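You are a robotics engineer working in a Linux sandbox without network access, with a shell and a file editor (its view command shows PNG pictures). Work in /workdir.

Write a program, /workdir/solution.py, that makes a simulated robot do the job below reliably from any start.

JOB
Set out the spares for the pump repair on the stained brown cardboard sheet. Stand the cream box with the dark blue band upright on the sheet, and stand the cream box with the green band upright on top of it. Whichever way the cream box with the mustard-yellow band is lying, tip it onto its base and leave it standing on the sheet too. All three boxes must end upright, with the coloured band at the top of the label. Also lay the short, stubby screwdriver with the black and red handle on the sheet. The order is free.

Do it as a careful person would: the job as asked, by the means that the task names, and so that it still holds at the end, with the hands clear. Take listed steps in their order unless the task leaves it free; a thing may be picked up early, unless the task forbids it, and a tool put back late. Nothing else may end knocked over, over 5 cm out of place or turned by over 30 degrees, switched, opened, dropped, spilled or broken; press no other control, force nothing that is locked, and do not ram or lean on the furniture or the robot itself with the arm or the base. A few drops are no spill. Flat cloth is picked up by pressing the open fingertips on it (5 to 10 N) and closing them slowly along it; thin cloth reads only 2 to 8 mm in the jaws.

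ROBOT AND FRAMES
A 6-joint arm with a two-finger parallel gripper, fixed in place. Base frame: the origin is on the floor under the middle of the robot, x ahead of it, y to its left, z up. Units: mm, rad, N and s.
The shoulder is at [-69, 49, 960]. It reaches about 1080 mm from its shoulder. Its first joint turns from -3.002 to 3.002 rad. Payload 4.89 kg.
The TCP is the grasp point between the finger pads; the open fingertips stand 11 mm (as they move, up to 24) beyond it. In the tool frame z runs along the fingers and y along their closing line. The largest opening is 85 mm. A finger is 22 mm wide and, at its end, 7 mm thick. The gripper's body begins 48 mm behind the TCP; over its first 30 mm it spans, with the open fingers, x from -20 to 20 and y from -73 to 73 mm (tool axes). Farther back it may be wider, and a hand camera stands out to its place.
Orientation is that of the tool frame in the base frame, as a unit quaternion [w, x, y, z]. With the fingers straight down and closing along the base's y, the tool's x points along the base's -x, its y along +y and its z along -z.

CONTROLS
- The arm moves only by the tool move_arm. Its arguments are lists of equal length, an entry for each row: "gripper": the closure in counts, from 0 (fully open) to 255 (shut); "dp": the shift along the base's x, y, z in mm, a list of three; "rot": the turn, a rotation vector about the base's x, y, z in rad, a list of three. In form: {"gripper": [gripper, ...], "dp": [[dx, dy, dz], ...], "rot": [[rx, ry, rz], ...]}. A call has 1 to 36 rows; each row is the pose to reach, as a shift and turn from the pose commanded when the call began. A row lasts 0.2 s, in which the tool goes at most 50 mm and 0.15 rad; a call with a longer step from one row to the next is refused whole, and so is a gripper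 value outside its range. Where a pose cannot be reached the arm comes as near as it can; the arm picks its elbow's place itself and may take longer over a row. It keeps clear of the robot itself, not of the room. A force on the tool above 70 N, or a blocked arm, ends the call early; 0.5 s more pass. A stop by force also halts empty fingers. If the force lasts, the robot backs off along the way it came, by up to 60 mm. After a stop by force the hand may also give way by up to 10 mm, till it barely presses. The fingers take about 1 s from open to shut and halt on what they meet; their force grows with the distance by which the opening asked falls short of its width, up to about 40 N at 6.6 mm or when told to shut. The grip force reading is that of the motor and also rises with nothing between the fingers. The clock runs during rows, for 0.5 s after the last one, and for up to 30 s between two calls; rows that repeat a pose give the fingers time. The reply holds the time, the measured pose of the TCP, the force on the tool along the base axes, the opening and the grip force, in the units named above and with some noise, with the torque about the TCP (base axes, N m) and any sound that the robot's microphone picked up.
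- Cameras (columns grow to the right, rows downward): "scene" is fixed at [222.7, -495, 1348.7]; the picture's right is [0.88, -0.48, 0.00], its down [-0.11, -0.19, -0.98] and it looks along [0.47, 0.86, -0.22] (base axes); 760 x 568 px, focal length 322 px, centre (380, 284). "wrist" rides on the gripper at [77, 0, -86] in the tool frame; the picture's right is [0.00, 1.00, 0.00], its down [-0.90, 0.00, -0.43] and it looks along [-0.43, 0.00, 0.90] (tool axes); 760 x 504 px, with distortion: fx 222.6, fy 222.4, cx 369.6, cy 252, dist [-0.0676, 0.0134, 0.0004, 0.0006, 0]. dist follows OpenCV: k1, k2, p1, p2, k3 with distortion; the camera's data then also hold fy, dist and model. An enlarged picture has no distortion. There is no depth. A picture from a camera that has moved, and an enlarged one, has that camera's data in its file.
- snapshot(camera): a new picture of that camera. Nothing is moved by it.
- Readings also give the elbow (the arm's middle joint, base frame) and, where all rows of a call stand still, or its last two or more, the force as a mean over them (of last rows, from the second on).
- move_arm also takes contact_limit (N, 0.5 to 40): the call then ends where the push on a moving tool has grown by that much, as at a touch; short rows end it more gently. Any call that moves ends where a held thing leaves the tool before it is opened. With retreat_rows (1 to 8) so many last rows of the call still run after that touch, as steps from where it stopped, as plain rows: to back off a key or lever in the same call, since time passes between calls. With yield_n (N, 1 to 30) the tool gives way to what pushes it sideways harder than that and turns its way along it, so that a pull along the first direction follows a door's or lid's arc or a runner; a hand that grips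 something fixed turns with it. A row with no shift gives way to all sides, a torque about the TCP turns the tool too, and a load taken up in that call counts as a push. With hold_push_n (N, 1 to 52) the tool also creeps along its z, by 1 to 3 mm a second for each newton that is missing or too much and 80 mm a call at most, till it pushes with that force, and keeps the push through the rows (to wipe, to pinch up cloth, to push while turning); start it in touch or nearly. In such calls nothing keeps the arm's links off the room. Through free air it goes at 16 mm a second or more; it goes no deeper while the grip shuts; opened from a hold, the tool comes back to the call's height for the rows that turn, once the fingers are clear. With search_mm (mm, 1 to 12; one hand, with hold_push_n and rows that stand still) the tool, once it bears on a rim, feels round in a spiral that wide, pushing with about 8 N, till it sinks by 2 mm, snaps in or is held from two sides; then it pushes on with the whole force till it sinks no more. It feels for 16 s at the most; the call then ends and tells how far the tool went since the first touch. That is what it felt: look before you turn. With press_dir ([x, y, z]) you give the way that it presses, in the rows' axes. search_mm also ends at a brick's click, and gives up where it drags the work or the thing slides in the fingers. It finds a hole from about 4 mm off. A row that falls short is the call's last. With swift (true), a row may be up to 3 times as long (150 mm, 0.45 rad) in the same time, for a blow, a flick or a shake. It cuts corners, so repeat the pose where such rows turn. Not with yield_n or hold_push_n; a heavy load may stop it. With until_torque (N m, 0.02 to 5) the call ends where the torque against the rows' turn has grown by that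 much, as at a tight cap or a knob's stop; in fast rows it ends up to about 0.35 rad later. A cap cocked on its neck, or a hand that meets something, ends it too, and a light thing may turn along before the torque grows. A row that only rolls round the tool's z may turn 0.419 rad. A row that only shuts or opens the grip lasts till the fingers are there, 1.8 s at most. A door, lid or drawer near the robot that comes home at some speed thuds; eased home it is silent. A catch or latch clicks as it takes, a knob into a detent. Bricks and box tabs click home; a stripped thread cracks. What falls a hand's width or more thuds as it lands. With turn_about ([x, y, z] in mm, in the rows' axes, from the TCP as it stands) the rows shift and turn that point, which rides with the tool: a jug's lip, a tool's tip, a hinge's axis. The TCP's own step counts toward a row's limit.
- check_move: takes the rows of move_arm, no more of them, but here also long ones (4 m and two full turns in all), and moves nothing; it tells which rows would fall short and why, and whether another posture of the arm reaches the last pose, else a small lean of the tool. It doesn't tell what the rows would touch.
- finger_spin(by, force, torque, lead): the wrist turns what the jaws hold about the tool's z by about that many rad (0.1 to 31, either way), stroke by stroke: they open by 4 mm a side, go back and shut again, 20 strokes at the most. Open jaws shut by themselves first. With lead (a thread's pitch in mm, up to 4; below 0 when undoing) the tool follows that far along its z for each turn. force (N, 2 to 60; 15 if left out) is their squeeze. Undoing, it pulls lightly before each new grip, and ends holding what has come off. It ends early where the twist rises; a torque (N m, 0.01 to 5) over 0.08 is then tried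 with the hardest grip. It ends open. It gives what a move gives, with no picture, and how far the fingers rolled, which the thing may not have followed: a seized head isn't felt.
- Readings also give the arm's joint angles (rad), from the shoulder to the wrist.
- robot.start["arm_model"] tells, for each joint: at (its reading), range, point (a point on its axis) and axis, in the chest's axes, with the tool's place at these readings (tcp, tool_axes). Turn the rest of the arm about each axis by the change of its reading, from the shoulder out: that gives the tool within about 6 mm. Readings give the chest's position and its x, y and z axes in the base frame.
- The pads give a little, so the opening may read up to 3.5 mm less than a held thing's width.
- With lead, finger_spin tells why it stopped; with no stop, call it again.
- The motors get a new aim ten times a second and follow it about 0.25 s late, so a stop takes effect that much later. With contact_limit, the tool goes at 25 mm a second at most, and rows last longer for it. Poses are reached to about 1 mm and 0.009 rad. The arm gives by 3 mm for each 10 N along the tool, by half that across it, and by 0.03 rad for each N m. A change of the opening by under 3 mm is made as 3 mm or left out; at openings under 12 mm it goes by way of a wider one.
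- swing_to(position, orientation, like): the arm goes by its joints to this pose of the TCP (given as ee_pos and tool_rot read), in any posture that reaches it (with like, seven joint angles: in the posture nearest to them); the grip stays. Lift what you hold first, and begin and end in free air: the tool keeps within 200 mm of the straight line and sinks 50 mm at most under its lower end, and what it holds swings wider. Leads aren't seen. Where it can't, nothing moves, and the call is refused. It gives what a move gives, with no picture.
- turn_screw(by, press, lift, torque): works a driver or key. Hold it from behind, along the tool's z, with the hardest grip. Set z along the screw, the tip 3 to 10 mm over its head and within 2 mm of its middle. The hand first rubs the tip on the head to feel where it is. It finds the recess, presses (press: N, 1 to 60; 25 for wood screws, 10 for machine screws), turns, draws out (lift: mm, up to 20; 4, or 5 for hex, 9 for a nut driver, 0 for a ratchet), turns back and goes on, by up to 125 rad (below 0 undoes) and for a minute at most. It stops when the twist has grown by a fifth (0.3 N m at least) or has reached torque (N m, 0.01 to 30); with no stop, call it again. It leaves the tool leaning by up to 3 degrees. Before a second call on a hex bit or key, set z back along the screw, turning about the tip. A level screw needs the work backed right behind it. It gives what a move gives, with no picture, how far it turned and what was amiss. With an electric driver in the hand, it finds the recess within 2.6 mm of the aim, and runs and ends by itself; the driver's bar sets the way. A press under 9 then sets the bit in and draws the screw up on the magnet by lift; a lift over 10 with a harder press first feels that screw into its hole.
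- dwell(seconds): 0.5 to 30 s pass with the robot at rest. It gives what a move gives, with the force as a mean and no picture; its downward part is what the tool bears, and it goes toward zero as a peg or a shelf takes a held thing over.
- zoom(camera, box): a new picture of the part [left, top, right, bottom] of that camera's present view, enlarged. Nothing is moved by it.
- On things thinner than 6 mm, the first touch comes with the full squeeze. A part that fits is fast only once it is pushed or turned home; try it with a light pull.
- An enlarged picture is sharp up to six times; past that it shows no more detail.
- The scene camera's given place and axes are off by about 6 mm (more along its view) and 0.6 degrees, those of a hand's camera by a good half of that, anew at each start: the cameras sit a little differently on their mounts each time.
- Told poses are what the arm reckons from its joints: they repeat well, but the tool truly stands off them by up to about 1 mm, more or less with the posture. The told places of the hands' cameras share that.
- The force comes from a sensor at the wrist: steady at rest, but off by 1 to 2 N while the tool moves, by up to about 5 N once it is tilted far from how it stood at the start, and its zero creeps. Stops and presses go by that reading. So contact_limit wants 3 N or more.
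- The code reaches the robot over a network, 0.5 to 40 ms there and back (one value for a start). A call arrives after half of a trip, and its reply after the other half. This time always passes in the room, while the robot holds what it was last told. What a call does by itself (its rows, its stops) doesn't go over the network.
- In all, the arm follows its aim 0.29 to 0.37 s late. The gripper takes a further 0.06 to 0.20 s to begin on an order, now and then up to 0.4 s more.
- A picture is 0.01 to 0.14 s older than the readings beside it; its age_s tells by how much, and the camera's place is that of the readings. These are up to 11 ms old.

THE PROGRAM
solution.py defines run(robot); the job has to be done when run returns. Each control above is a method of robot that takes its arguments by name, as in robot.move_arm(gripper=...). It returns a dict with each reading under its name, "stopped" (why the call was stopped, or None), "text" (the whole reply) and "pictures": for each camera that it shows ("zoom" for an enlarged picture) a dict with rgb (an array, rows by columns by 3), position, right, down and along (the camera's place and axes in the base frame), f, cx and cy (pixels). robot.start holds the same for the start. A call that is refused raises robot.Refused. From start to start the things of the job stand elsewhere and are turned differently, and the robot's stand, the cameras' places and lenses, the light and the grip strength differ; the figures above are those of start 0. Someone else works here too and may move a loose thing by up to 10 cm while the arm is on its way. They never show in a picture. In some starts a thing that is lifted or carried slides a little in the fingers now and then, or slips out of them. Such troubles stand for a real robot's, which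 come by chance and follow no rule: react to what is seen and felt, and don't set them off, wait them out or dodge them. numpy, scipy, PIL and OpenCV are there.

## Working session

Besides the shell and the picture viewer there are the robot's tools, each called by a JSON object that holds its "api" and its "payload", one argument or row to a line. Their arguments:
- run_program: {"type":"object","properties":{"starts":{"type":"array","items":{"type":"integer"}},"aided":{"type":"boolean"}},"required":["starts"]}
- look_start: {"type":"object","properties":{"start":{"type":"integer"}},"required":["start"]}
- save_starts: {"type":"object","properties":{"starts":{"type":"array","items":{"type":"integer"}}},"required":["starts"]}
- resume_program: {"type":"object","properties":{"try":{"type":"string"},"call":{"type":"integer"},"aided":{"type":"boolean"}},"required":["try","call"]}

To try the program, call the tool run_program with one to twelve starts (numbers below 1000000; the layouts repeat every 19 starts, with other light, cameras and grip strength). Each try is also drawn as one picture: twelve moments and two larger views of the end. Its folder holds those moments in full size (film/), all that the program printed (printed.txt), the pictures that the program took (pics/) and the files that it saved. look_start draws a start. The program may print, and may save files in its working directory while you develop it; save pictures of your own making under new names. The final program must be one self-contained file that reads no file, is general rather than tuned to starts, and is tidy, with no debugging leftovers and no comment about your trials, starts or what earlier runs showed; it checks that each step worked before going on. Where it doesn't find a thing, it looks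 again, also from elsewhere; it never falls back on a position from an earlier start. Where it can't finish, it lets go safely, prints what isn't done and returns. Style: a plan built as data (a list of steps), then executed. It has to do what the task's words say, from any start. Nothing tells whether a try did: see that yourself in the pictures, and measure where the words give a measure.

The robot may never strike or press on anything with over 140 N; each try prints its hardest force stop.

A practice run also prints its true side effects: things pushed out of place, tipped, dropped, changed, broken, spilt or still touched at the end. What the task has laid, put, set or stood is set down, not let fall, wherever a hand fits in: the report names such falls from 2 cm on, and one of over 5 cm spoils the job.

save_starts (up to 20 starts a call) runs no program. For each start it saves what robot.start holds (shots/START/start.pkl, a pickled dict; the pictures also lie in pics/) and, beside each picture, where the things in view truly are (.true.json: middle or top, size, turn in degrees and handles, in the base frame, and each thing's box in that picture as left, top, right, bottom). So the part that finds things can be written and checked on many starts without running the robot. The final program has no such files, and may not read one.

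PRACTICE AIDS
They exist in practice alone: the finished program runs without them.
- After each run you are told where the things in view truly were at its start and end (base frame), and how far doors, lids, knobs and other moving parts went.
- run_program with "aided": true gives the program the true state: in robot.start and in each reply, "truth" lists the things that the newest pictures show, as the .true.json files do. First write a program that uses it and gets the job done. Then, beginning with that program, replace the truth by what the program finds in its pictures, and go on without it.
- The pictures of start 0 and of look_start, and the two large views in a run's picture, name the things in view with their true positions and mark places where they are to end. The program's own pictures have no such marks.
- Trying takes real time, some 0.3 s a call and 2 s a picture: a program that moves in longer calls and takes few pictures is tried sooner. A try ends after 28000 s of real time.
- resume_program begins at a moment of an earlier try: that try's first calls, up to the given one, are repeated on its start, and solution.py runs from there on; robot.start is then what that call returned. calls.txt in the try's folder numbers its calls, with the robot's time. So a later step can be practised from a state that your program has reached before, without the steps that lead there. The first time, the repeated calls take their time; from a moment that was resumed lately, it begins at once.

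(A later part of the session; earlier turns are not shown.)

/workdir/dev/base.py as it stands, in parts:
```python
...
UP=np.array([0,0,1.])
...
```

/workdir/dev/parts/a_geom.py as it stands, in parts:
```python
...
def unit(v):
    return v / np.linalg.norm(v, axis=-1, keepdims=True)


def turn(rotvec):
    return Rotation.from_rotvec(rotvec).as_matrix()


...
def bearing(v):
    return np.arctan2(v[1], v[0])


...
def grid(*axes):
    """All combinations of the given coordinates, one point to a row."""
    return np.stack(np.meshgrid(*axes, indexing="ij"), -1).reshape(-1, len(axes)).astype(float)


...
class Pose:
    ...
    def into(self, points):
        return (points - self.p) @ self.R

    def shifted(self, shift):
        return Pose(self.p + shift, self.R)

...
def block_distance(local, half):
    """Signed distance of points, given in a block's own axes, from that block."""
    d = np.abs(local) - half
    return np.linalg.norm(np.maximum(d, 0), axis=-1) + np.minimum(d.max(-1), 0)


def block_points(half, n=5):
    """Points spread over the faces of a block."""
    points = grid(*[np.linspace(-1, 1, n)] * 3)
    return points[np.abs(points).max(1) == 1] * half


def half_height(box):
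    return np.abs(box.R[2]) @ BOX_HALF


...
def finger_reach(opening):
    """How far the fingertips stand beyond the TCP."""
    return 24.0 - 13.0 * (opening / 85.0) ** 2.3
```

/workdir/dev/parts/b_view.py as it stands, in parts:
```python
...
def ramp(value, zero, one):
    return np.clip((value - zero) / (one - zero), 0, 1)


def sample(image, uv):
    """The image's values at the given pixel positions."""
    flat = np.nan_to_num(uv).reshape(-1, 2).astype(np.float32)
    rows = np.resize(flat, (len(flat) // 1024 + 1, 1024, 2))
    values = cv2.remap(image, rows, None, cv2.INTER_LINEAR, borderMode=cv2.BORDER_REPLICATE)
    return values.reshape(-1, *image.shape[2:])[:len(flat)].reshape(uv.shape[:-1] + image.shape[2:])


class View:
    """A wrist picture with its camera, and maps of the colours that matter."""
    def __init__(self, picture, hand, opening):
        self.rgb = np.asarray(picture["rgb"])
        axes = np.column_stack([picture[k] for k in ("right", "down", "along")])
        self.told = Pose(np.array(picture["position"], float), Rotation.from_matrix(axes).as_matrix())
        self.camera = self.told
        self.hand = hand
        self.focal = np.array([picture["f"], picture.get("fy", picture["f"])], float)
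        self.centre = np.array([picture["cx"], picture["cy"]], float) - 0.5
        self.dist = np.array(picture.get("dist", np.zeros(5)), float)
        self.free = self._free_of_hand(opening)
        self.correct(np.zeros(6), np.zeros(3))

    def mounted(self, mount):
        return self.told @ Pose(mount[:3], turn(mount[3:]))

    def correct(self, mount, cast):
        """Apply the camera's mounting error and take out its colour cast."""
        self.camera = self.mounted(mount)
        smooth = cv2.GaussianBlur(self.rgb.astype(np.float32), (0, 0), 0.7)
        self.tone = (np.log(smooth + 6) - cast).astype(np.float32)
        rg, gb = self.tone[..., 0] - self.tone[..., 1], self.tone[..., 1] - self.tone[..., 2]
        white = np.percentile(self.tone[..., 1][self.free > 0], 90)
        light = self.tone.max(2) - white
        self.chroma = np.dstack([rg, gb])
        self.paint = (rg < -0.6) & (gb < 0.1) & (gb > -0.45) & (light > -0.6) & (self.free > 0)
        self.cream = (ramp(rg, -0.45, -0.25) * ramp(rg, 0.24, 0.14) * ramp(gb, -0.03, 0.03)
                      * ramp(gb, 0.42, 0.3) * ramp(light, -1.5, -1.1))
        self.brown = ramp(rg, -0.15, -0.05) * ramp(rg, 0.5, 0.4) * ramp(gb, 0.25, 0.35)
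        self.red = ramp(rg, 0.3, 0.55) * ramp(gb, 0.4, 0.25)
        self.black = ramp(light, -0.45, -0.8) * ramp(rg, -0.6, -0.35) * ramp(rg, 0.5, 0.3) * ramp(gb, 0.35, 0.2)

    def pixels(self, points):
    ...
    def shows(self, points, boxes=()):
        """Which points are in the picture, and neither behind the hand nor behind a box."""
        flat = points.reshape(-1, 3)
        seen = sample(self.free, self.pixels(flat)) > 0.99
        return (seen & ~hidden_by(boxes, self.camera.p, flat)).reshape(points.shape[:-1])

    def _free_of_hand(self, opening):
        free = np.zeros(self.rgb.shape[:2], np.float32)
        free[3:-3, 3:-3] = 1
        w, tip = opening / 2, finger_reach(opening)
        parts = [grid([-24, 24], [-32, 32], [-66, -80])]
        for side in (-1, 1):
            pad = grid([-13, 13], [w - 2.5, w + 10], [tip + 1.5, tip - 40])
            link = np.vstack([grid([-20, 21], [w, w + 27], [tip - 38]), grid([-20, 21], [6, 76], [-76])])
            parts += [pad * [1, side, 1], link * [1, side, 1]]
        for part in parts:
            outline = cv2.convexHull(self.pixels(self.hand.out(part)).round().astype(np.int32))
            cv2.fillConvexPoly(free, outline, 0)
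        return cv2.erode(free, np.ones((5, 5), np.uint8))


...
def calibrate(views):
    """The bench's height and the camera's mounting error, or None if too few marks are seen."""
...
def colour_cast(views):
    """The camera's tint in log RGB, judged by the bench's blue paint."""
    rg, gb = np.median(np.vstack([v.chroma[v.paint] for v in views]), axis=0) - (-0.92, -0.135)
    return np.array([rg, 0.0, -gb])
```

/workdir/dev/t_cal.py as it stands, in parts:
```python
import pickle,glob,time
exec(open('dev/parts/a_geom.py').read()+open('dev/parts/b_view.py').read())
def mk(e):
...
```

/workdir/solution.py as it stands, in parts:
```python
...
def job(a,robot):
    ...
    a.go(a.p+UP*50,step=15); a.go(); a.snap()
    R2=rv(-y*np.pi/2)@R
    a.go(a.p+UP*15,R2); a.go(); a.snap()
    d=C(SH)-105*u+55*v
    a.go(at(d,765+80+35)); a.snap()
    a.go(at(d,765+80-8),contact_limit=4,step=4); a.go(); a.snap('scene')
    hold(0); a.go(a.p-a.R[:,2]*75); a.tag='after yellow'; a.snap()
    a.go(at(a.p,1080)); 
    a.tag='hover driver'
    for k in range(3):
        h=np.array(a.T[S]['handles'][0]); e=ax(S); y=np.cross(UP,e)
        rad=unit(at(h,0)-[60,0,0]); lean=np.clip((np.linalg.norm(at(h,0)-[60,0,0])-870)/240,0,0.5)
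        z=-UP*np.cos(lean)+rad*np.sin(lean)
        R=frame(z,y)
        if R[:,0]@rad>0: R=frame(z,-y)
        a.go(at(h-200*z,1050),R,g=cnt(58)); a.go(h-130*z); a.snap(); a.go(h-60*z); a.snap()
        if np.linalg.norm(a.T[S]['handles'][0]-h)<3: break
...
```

View /tmp/m.png

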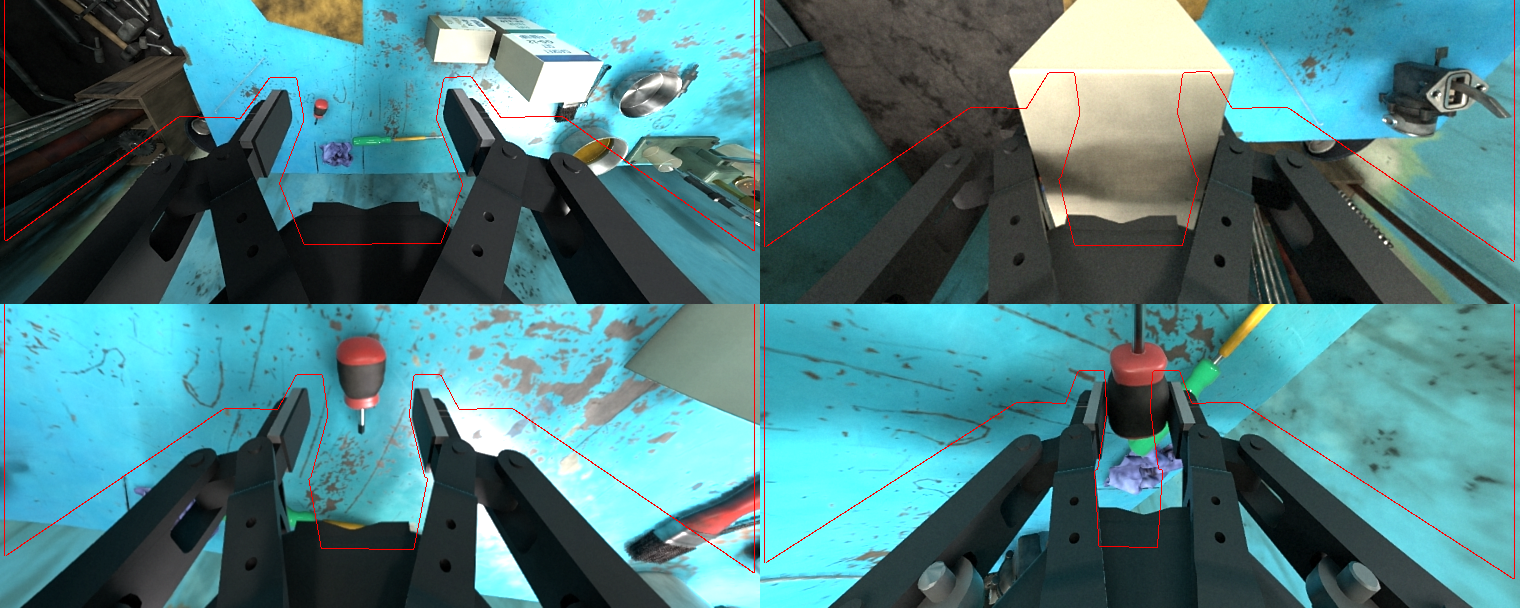

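```bash
cd /workdir/dev/parts; python3 - <<'EOF'
s=open('b_view.py').read()
s=s.replace("""        self.free = self._free_of_hand(opening)
        self.correct(""","""        self.opening = opening
        self.correct(""")
s=s.replace("""        self.camera = self.mounted(mount)
""","""        self.camera = self.mounted(mount)
        self.free = self._free_of_hand()
""")
s=s.replace("def _free_of_hand(self, opening):","def _free_of_hand(self):")
s=s.replace("w, tip = opening / 2, finger_reach(opening)","w, tip = self.opening / 2, finger_reach(self.opening)")
s=s.replace("parts = [grid([-24, 24], [-32, 32], [-66, -80])]","parts = [grid([-24, 24], [-34, 34], [-47, -80])]")
s=s.replace("pad = grid([-13, 13], [w - 2.5, w + 10], [tip + 1.5, tip - 40])","pad = grid([-12, 12], [w - 1.5, w + 10], [tip, tip - 40])")
s=s.replace("link = np.vstack([grid([-20, 21], [w, w + 27], [tip - 38]), grid([-20, 21], [6, 76], [-76])])","link = np.vstack([grid([-20, 20], [w - 2, w + 22], [tip - 39]), grid([-20, 20], [4, 68], [-76])])")
s=s.replace("(-0.92, -0.135)","(-0.86, -0.115)")
open('b_view.py','w').write(s)
EOF
cat > c_boxes.py <<'EOF'
# ------------------------------------------------------------------------------ finding boxes

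def _edge_samples():
    """Points along a box's edges, with each edge's direction and the normals of its two faces."""
    axes, rows = np.eye(3), []
    for along, i, j in ((0, 1, 2), (1, 2, 0), (2, 0, 1)):
        for a, b, t in grid([-1, 1], [-1, 1], np.linspace(-0.9, 0.9, 12)):
            rows.append([(a * axes[i] + b * axes[j] + t * axes[along]) * BOX_HALF,
                         axes[along], a * axes[i], b * axes[j]])
    return np.moveaxis(np.array(rows), 1, 0)


def _face_samples():
    """Points within a box's faces, with the faces' normals."""
    axes, rows, spots = np.eye(3), [], np.linspace(-0.8, 0.8, 5)
    for across, i, j in ((0, 1, 2), (1, 2, 0), (2, 0, 1)):
        for side, a, b in grid([-1, 1], spots, spots):
            rows.append([(side * axes[across] + a * axes[i] + b * axes[j]) * BOX_HALF, side * axes[across]])
    return np.moveaxis(np.array(rows), 1, 0)


EDGE_POINTS, EDGE_DIRECTIONS, EDGE_FACE_A, EDGE_FACE_B = _edge_samples()
FACE_POINTS, FACE_NORMALS = _face_samples()
HALF_TURNS = [np.eye(3)] + [turn(np.pi * axis) for axis in np.eye(3)]
RESTING = [np.eye(3), turn(Y * np.pi / 2), turn(X * np.pi / 2)]     # standing, on a side, on a face
BAND_POINTS = grid(np.linspace(-36, 36, 9), [-BOX_HALF[1]], [43, 46.5, 50])
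BAND_CHROMA = {BLUE: (-0.45, -0.62), GREEN: (-0.85, 0.22), YELLOW: (0.24, 0.9)}
GOOD_FIT = 0.6


def edge_profiles(view, box, others, reach):
    """For the box's visible edge points: how strong an edge the picture has at each step across."""
    to_eye = unit(box.into(view.camera.p) - EDGE_POINTS)
    facing_a, facing_b = (to_eye * EDGE_FACE_A).sum(1), (to_eye * EDGE_FACE_B).sum(1)
    index = np.flatnonzero((np.maximum(facing_a, facing_b) > 0.1) & view.shows(box.out(EDGE_POINTS), others))
    points = box.out(EDGE_POINTS[index])
    uv = view.pixels(points)
    normal = unit(view.pixels(points + EDGE_DIRECTIONS[index] @ box.R.T) - uv + 1e-9) @ [[0, 1], [-1, 0]]
    normal *= np.sign(((uv - view.pixels(box.p)) * normal).sum(1, keepdims=True) + 1e-9)
    steps = np.arange(-reach - 2, reach + 2.5)
    line = uv[:, None] + steps[:, None] * normal[:, None]
    tangent = (normal @ [[0, 1], [-1, 0]])[:, None]
    tone = sum(sample(view.tone, line + t * tangent) for t in (-1.5, 0, 1.5)) / 3
    contrast = np.linalg.norm(tone[:, 3:-1] - tone[:, 1:-3], axis=2)
    cream = sample(view.cream, line)
    outline = (np.minimum(facing_a, facing_b) < 0)[index, None]
    beside = np.where(outline, cream[:, :-4], np.maximum(cream[:, :-4], cream[:, 4:]))
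    return index, uv, normal, contrast * (sample(view.free, line[:, 2:-2]) > 0.99), beside


def edge_matches(view, box, others, reach):
    """Pair each visible edge point with the likeliest edge pixel within reach."""
    index, uv, normal, contrast, beside = edge_profiles(view, box, others, reach + 1)
    before, here, after = contrast[:, :-2], contrast[:, 1:-1], contrast[:, 2:]
    steps = np.arange(-reach, reach + 0.5)
    strength = (here >= before) * (here >= after) * here / (here + 0.1) * (0.4 + 0.6 * beside[:, 1:-1])
    best = np.arange(len(index)), np.argmax(strength * np.exp(-0.4 * (steps / reach) ** 2), 1)
    bend = np.minimum(before[best] - 2 * here[best] + after[best], -1e-6)
    offset = steps[best[1]] + np.clip((before[best] - after[best]) / (2 * bend), -0.5, 0.5)
    return index, uv + offset[:, None] * normal, normal, strength[best] * (here[best] > 0.05)


def box_score(views, box, others):
    """From 0 to 1: how well the pictures bear out the box's edges and its cream faces."""
    edges, faces = [], []
    for view in views:
        index, found, normal, strength = edge_matches(view, box, others, 3)
        miss = ((view.pixels(box.out(EDGE_POINTS[index])) - found) * normal).sum(1)
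        allowed = 1.0 + view.focal[0] / np.linalg.norm(box.p - view.camera.p) * 0.7
        edges.append(ramp(np.abs(miss), allowed + 1, allowed - 0.5) * ramp(strength, 0.1, 0.3))
        points = box.out(FACE_POINTS)
        facing = (unit(box.into(view.camera.p) - FACE_POINTS) * FACE_NORMALS).sum(1)
        seen = (facing > 0.25) & view.shows(points, others)
        printed = np.abs(FACE_NORMALS[seen, 1])
        faces.append(np.minimum(sample(view.cream, view.pixels(points[seen])) + 0.5 * printed, 1))
    edges, faces = np.concatenate(edges), np.concatenate(faces)
    if len(edges) < 20 or len(faces) < 10:
        return 0.0
    return edges.mean() * ramp(faces.mean(), 0.3, 0.9)


def fit_box(views, box, others, freedom, reaches=(10, 6, 4, 3, 2)):
    """Move a box onto its edges in the pictures. Each row of freedom is a shift and a turn about
    its middle, as large as is to be expected."""
    def moved(amounts):
        twist = amounts @ freedom
        return Pose(box.p + twist[:3], turn(twist[3:]) @ box.R)

    amounts = np.zeros(len(freedom))
    for reach in reaches:
        matches = [(view, *edge_matches(view, moved(amounts), others, reach)) for view in views]
        strength = np.concatenate([m[4] for m in matches])

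        def misses(a):
            pose = moved(a)
            return np.concatenate([((view.pixels(pose.out(EDGE_POINTS[index])) - found) * normal).sum(1)
                                   for view, index, found, normal, _ in matches])

        base, step = misses(amounts), np.zeros(len(freedom))
        slope = np.column_stack([misses(amounts + 0.01 * e) - base for e in np.eye(len(freedom))]) / 0.01
        for scale in (0.6 * reach, 0.4 * reach, 0.3 * reach, 0.3 * reach):
            weight = strength / (1 + ((base + slope @ step) / scale) ** 2) ** 2
            normal_matrix = slope.T @ (slope * weight[:, None]) + 10 * np.eye(len(freedom))
            step = -np.linalg.solve(normal_matrix, slope.T @ (base * weight) + 10 * amounts)
        amounts = amounts + step
    return moved(amounts)


def resting_freedom(shift=15.0):
    """What is unknown of a box that rests on something level."""
    return np.diag([shift, shift, 0.7, 0.004, 0.004, 0.2])


def top_candidates(views, area, z, half):
    """Places and headings at which a level cream rectangle at height z shows best in all views."""
    cell = 4.0
    xs, ys = (np.arange(lo, hi, cell) for lo, hi in zip(*area))
    points = grid(xs, ys, [z]).reshape(len(xs), len(ys), 3)
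    cream, count, tensor = np.ones(points.shape[:2], np.float32), 0, 0
    for view in views:
        uv = view.pixels(points)
        seen = (sample(view.free, uv) > 0.99).astype(np.float32)
        cream = np.minimum(cream, np.maximum(sample(view.cream, uv), 1 - seen))
        tone = sample(view.tone, uv)
        gx, gy = (cv2.Sobel(tone, cv2.CV_32F, *d, scale=0.25) for d in ((0, 1), (1, 0)))
        moments = np.dstack([(gx * gx).sum(2), (gx * gy).sum(2), (gy * gy).sum(2)])
        tensor = tensor + moments * (seen / (moments[..., 0] + moments[..., 2] + 0.03))[..., None]
        count = count + seen
    tensor = cv2.GaussianBlur((tensor / np.maximum(count, 1)[..., None]).astype(np.float32), (0, 0), 0.6)
    cream *= count > 0
    centres = np.argwhere(cv2.blur(cream, (13, 13)) > 0.55)
    if not len(centres):
        return []
    spots, scores, angles = np.linspace(-0.85, 0.85, 7), [], np.arange(0, np.pi, np.pi / 30)
    for angle in angles:
        axes = turn(UP * angle)[:2, :2]

        def at(image, local):
            return sample(image, (centres[:, None] + local * half @ axes.T / cell)[..., ::-1])

        sides = []
        for local, (nx, ny) in ((grid([1], spots), axes[:, 0]), (grid(spots, [1]), axes[:, 1])):
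            sides += [at(tensor, sign * local).mean(1) @ [nx * nx, 2 * nx * ny, ny * ny] for sign in (-1, 1)]
        scores.append(np.prod(np.array(sides) + 0.08, 0) ** 0.25 * at(cream, grid(spots, spots)).mean(1))
    best_angle, best, found = np.argmax(scores, 0), np.max(scores, 0), []
    while best.max() > 0.2 and len(found) < 5:
        k = np.argmax(best)
        found.append((best[k], points[tuple(centres[k])], angles[best_angle[k]]))
        best[np.linalg.norm(centres - centres[k], axis=1) * cell < 25] = 0
    return found


def boxes_overlap(a, b):
    return block_distance(a.into(b.out(block_points(BOX_HALF - 2))), BOX_HALF).min() < -8


def find_support(views, top, bench, others):
    """The box under a raised one, found by its sides, with its score."""
    height = top.p[2] - half_height(top) - bench
    resting = RESTING[0] if height > 100 else RESTING[1]
    flat = top.R[:, np.argmin(np.abs(top.R[2]))]
    guesses = [Pose(np.array([top.p[0] + dx, top.p[1] + dy, top.p[2] - half_height(top)]),
                    turn(UP * (bearing(flat) + angle)) @ resting)
               for dx, dy, angle in grid([-20, 0, 20], [-20, 0, 20], [0, np.pi / 2])]
    fits = [fit_box(views, g.shifted(-UP * half_height(g)), others, resting_freedom()) for g in guesses]
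    return max(((box_score(views, fit, others), fit) for fit in fits), key=lambda pair: pair[0])


def find_boxes(views, area, bench):
    """Up to three boxes that rest on the bench or on each other; which is which is left open."""
    guesses = []
    for level, resting in itertools.product((0, 90, 110), RESTING):
        half = np.abs(resting) @ BOX_HALF
        for score, top, angle in top_candidates(views, area, bench + 2 + level + 2 * half[2], half[:2]):
            guesses.append((score, Pose(top - UP * half[2], turn(UP * angle) @ resting)))
    guesses.sort(key=lambda pair: -pair[0])
    freedom = resting_freedom() + np.diag([0, 0, 2, 0, 0, 0])
    fits = [fit_box(views, guess, [], freedom, (5, 4, 3, 2)) for _, guess in guesses[:16]]
    boxes = []
    while fits and len(boxes) < len(BOXES):
        scores = [box_score(views, fit, boxes) for fit in fits]
        if max(scores) < GOOD_FIT:
            break
        new = [fits.pop(int(np.argmax(scores)))]
        if new[0].p[2] - half_height(new[0]) > bench + 45:
            score, support = find_support(views, new[0], bench, boxes + new)
            if score < 0.4:
                continue
            if not any(boxes_overlap(support, box) for box in boxes):
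                new.append(support)
        boxes += new
        fits = [fit for fit in fits if not any(boxes_overlap(fit, box) for box in new)]
    boxes = boxes[:len(BOXES)]
    return [fit_box(views, box, [b for b in boxes if b is not box], freedom, (3, 2)) for box in boxes]


def read_band(views, box, others):
    """Which box this is, and its pose with the band at the top of the label; None if not seen."""
    best, best_share = None, 0.55
    for half_turn in HALF_TURNS:
        pose = Pose(box.p, box.R @ half_turn)
        points, chroma = pose.out(BAND_POINTS), [np.zeros((0, 2))]
        for view in views:
            width = np.linalg.norm(np.subtract(*view.pixels(pose.out(grid([0], [-BOX_HALF[1]], [38, 55])))))
            if unit(view.camera.p - points.mean(0)) @ -pose.R[:, 1] > 0.25 and width > 3.5:
                chroma.append(sample(view.chroma, view.pixels(points[view.shows(points, others)])))
        chroma = np.vstack(chroma)
        for name, colour in BAND_CHROMA.items():
            along = chroma @ colour / np.dot(colour, colour)
            alike = (along > 0.5) & (unit(chroma + 1e-9) @ unit(np.array(colour)) > 0.87)
            if len(alike) >= 12 and alike.mean() > best_share:
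                best, best_share = (name, pose), alike.mean()
    return best


EOF
cd /workdir; cat > dev/ld.py <<'EOF'
import pickle,glob,time,sys
exec(''.join(open(f).read() for f in sorted(glob.glob('/workdir/dev/parts/[a-y]_*.py'))))
NM={'gasket':BLUE,'fuel f':GREEN,'pump d':YELLOW,'stubby':DRIVER,'oily c':SHEET}
def mk(e):
    q=e['q']; return View(e['pic'],Pose(np.array(e['p']),Rotation.from_quat([*q[1:],q[0]]).as_matrix()),e['w'])
def tr(e): return {NM[t['name'][:6]]:t for t in e['truth'] if t['name'][:6] in NM and 'yaw' in t}
def load(d):
    L=pickle.load(open(f'/workdir/runs/{d}/log.pkl','rb'))
    import os
    c=f'/workdir/runs/{d}/cal.pkl'
    if not os.path.exists(c):
        V=[mk(e) for e in L if e['cam']=='wrist' and e['tag'].startswith(('survey','hover','after','final'))]
        pickle.dump((*calibrate(V),),open(c,'wb'))
    z,m=pickle.load(open(c,'rb')); cast=colour_cast([mk(e) for e in L[:3]])
    def view(i): v=mk(L[i]); v.correct(m,cast); return v
    return L,z,view
def draw(v,boxes,im=None,col=(255,0,0)):
    im=v.rgb.copy() if im is None else im
    for b in boxes:
        for u in v.pixels(b.out(EDGE_POINTS)): cv2.circle(im,(int(round(u[0])),int(round(u[1]))),0,col,-1)
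    return im
EOF
cat > dev/t_box.py <<'EOF'
exec(open('dev/ld.py').read())
for s in range(1,13):
    L,z,view=load(f'005_start{s}')
    for idx in ([0,1,2],[len(L)-1],[len(L)-1,len(L)-2]):
        V=[view(i) for i in idx]; T={}
        for i in idx: T.update(tr(L[i]))
        t=time.time(); B=find_boxes(V,(np.array([100,-100]),np.array([1000,950])),z); t=time.time()-t
        o=''
        for b in B:
            ot=[x for x in B if x is not b]; r=read_band(V,b,ot)
            n=min([k for k in T if k in BOXES],key=lambda k:np.linalg.norm(T[k]['centre']-b.p))
            o+=' | %s %s sc %.2f %s'%(n[:3],(b.p-T[n]['centre']).round().astype(int),box_score(V,b,ot),(r[0][:3]+' %.0f'%np.degrees(bearing(r[1].R[:,1]))) if r else None)
        print(s,len(idx),'%.1fs'%t,o)
EOF
python3 dev/t_box.py
```

```text
1 3 1.6s  | blu [ 0 -1 -1] sc 0.99 blu 45 | gre [ 1 -3  0] sc 0.46 gre 45 | yel [ 0 -1  1] sc 0.97 None
1 1 1.8s  | yel [ 0  1 -3] sc 0.96 yel 44 | gre [ 19  10 -24] sc 0.70 None | blu [42  3 -4] sc 0.94 None
1 2 1.8s  | yel [ 0  1 -3] sc 0.93 yel 43
2 3 2.3s  | blu [ 2 -1  0] sc 0.89 None | gre [14  2  1] sc 0.61 None | yel [ 2 -1  2] sc 0.94 None
2 1 1.8s  | gre [ 24  16 -24] sc 0.85 None | blu [18 42 -4] sc 0.92 None | yel [ 1  0 -4] sc 0.91 yel 43
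2 2 1.7s  | yel [ 1  0 -2] sc 0.92 yel 43
3 3 1.5s  | yel [0 0 2] sc 0.97 None | blu [0 0 1] sc 0.93 blu 45 | gre [-1  1  1] sc 0.52 gre 47
3 1 1.5s  | yel [-1  1 -3] sc 0.93 yel 44 | blu [ 1 -1 -4] sc 0.87 None | gre [ 1 -3  2] sc 0.86 gre 45
3 2 1.2s  | gre [0 0 0] sc 0.92 gre 45 | yel [-1 -1 -1] sc 0.91 yel 43 | blu [ 0 -1 -2] sc 0.85 None
4 3 1.4s  | blu [ 0 -1  0] sc 0.97 blu 45 | gre [ 0 -1  1] sc 0.48 gre 45 | yel [0 0 1] sc 0.89 None
4 1 1.4s  | gre [ 16   9 -33] sc 0.80 None | blu [ 34  11 -14] sc 0.81 None
4 2 1.7s  | yel [-1  1 -2] sc 0.97 yel 46
5 3 1.7s  | yel [1 0 2] sc 0.97 None | blu [1 0 1] sc 0.96 blu 45
5 1 1.7s  | gre [ 20  14 -35] sc 0.79 None | blu [ 49  37 -15] sc 0.87 None
5 2 1.5s 
6 3 1.7s  | yel [ 0 -1  2] sc 0.94 None | blu [ 0 -2  0] sc 0.94 blu 46 | gre [ 1 -5  1] sc 0.66 gre 46
6 1 2.0s  | yel [ 0  0 -3] sc 0.97 yel 43 | gre [ 16  10 -34] sc 0.75 None | blu [  7  23 -14] sc 0.83 None
6 2 1.9s  | yel [ 0  0 -3] sc 0.87 yel 43
7 3 2.1s  | blu [1 0 0] sc 0.96 blu 45 | gre [ 2 -2  1] sc 0.60 gre 45 | yel [1 0 1] sc 0.95 None
7 1 2.2s  | yel [ 1  1 -3] sc 0.97 yel 43 | gre [ 25  16 -24] sc 0.77 None | blu [18 41 -4] sc 0.93 None
7 2 2.3s  | yel [ 1  1 -2] sc 0.97 yel 43
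8 3 1.9s  | blu [1 0 0] sc 0.97 blu 45 | gre [0 0 1] sc 0.49 gre 46 | yel [0 0 1] sc 0.96 None
8 1 1.8s  | yel [ 1  2 -4] sc 0.96 yel 43 | gre [ 17  10 -34] sc 0.79 None | blu [ 44  27 -14] sc 0.90 None
8 2 1.9s  | yel [ 1  2 -4] sc 0.87 yel 43
9 3 1.8s  | yel [1 0 1] sc 0.98 None | blu [0 0 0] sc 0.97 blu 46 | gre [ 22 -13   1] sc 0.58 None
9 1 1.8s  | gre [ 0  1 -2] sc 0.97 gre 45 | blu [ 1  1 -3] sc 0.73 None | yel [ 1  2 -3] sc 0.93 yel 44
9 2 1.9s  | yel [ 1  1 -2] sc 0.94 yel 43 | gre [ 0  1 -1] sc 0.88 gre 45 | blu [ 1  1 -2] sc 0.66 None
10 3 1.9s  | yel [1 1 3] sc 0.96 None | blu [1 0 2] sc 0.93 blu 45 | gre [-1  3  2] sc 0.60 None
10 1 2.0s  | yel [ 1  2 -2] sc 0.83 yel 44 | gre [ 19  10 -33] sc 0.75 None | blu [ 48  28 -13] sc 0.92 None
10 2 1.9s  | yel [ 2  2 -2] sc 0.72 yel 43
11 3 1.6s  | yel [1 0 2] sc 0.97 None | blu [0 0 0] sc 0.97 blu 45 | gre [-3 13  1] sc 0.56 None
11 1 2.1s  | yel [ 1  1 -3] sc 0.93 yel 43 | gre [ 24  15 -23] sc 0.77 None | blu [18 40 -3] sc 0.95 None
11 2 1.8s  | yel [0 0 0] sc 0.97 yel 42
12 3 2.3s  | blu [-1  0 -1] sc 0.98 blu 45 | gre [ 0 -1  0] sc 0.42 gre 45 | yel [-1  0  1] sc 0.97 None
12 1 2.5s  | yel [ 0  2 -3] sc 0.95 yel 43 | gre [ 16  12 -34] sc 0.80 None | blu [ 44  30 -14] sc 0.88 None
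12 2 2.4s  | yel [ 0  2 -2] sc 0.85 yel 43
```

```bash
cd /workdir; cat > dev/t_v.py <<'EOF'
exec(open('dev/ld.py').read())
ims=[]
for s,idx in ((1,[-2,-1]),(12,[0,1]),(5,[-2,0])):
    L,z,view=load(f'005_start{s}')
    for i in idx:
        v=view(i); T=tr(L[i]); B=[Pose(np.array(T[n]['centre']),turn(UP*np.radians(T[n]['yaw']))) for n in (BLUE,GREEN)]
        im=v.rgb.copy()
        for b in B:
            ot=[x for x in B if x is not b]
            index,found,normal,st=edge_matches(v,b,ot,3); miss=((v.pixels(b.out(EDGE_POINTS[index]))-found)*normal).sum(1)
            for u,m,k in zip(v.pixels(b.out(EDGE_POINTS[index])),miss,st): cv2.circle(im,(int(round(u[0])),int(round(u[1]))),1,(0,160,0) if abs(m)<1.5 and k>.2 else (255,0,0),-1)
            print(s,i,round(box_score([v],b,ot),2),end='; ')
        m=(np.dstack([v.cream*.9+v.red,v.cream*.9+v.brown*.5,v.cream*.9+v.black*.6]).clip(0,1)*255).astype(np.uint8)
        ims.append(np.hstack([im[60:420,130:630],m[60:420,130:630]]))
cv2.imwrite('/tmp/m.png',np.vstack([np.hstack(ims[i:i+2]) for i in (0,2,4)])[...,::-1])
EOF
python3 dev/t_v.py
```

```text
1 -2 0.0; 1 -2 0.72; 1 -1 0.0; 1 -1 0.94; 12 0 0.95; 12 0 0.53; 12 1 0.97; 12 1 0.31; 5 -2 0.0; 5 -2 0.56; 5 0 0.94; 5 0 0.56; 
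```

View /tmp/m.png

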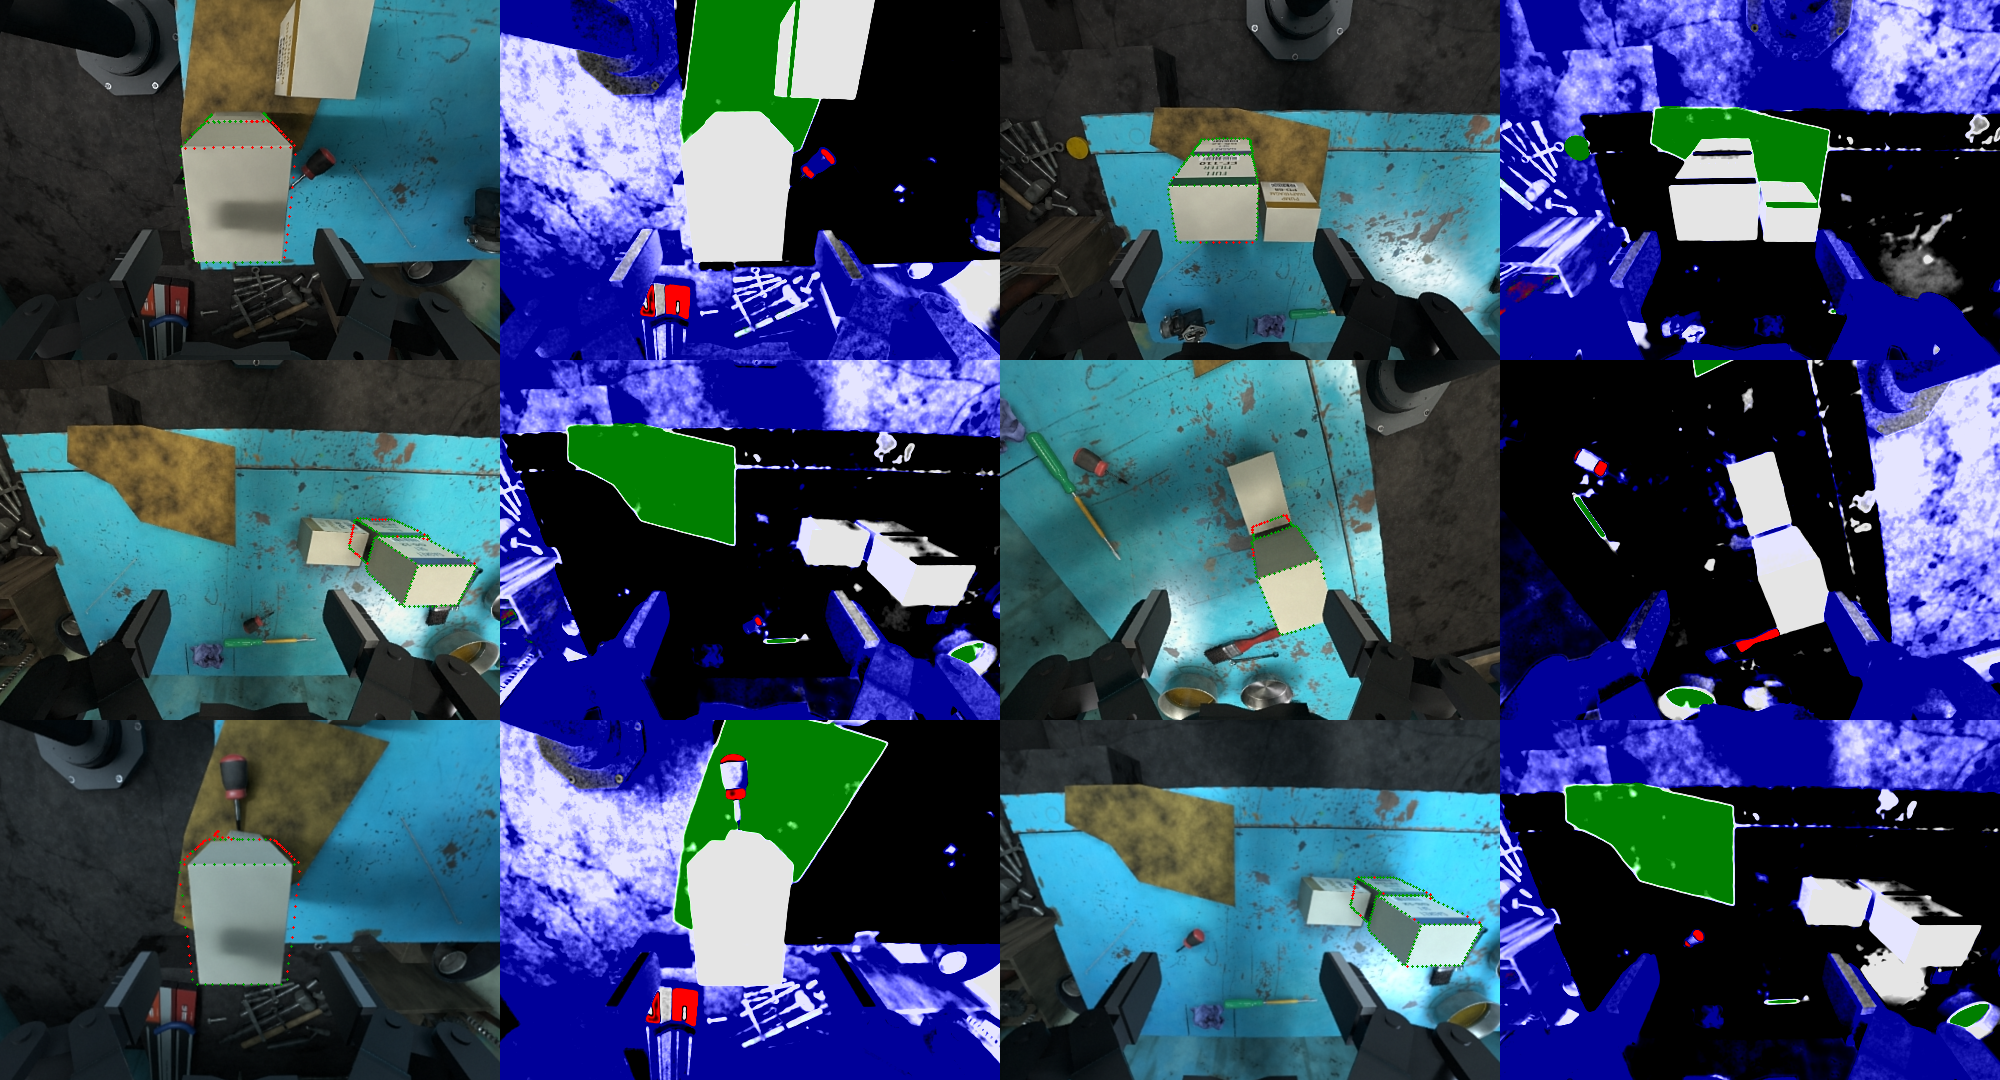

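```bash
cd /workdir; cat > dev/t_v.py <<'EOF'
exec(open('dev/ld.py').read())
ims=[]; ims2=[]
for s in (1,2,4,6,7,9,10,11):
    L,z,view=load(f'005_start{s}')
    i=[k for k,e in enumerate(L) if e['tag']=='hover driver'][-1]
    v=view(i); t=tr(L[i])[DRIVER]; P=Pose(np.array(t['handles'][0]),turn(UP*np.radians(t['yaw'])))
    g=grid(np.arange(-40,40,.25),np.arange(-45,85,.25),[0])[:,[1,0,2]].reshape(320,520,3)
    im=sample(v.rgb,v.pixels(P.out(g))).copy()
    for x in range(-40,85,10): cv2.line(im,((x+45)*4,0),((x+45)*4,60 if x else 320),(255,255,0),1)
    for y in (-20,-10,0,10,20): cv2.line(im,(0,(y+40)*4),(40,(y+40)*4),(255,255,0),1)
    cv2.putText(im,str(P.into(v.camera.p).round()),(5,310),0,.6,(255,255,255),2)
    ims.append(im)
    v=view(len(L)-1); T=tr(L[-1]); o=[]
    for n in (GREEN,YELLOW):
        b=Pose(np.array(T[n]['centre']),turn(UP*np.radians(T[n]['yaw'])))
        o.append([np.median(sample(v.chroma,v.pixels(b.out(grid(np.linspace(-30,30,9),[-35],[h])))),0).round(2).tolist() for h in (52,47,42,37)])
    v=view(0); T=tr(L[0]); b=Pose(np.array(T[BLUE]['centre']),turn(UP*np.radians(T[BLUE]['yaw'])))
    o.append([np.median(sample(v.chroma,v.pixels(b.out(grid(np.linspace(-30,30,9),[-35],[h])))),0).round(2).tolist() for h in (52,47,42,37)])
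    if s<7: print(str([[[round(x,2) for x in y] for y in k] for k in o]))
cv2.imwrite('/tmp/m.png',np.vstack([np.hstack(ims[i:i+4]) for i in (0,4)])[...,::-1])
EOF
python3 dev/t_v.py
```

```text
[[[-0.41, 0.25], [-0.68, 0.28], [-0.68, 0.28], [-0.5, 0.26]], [[0.16, 0.48], [0.26, 0.94], [0.27, 1.01], [0.23, 0.76]], [[-0.14, -0.09], [-0.38, -0.28], [-0.47, -0.3], [-0.44, -0.26]]]
[[[-0.34, 0.25], [-0.63, 0.3], [-0.5, 0.28], [-0.18, 0.18]], [[0.16, 0.44], [0.24, 0.77], [0.22, 0.68], [0.13, 0.36]], [[-0.05, -0.05], [-0.21, -0.32], [-0.31, -0.41], [-0.2, -0.26]]]
[[[-0.23, 0.19], [-0.63, 0.29], [-0.68, 0.28], [-0.53, 0.27]], [[0.12, 0.37], [0.22, 0.81], [0.24, 0.94], [0.2, 0.67]], [[-0.21, -0.15], [-0.43, -0.28], [-0.47, -0.29], [-0.35, -0.21]]]
[[[-0.23, 0.22], [-0.6, 0.3], [-0.59, 0.29], [-0.26, 0.21]], [[0.13, 0.35], [0.23, 0.7], [0.25, 0.8], [0.18, 0.5]], [[-0.08, -0.05], [-0.27, -0.23], [-0.43, -0.28], [-0.34, -0.21]]]
```

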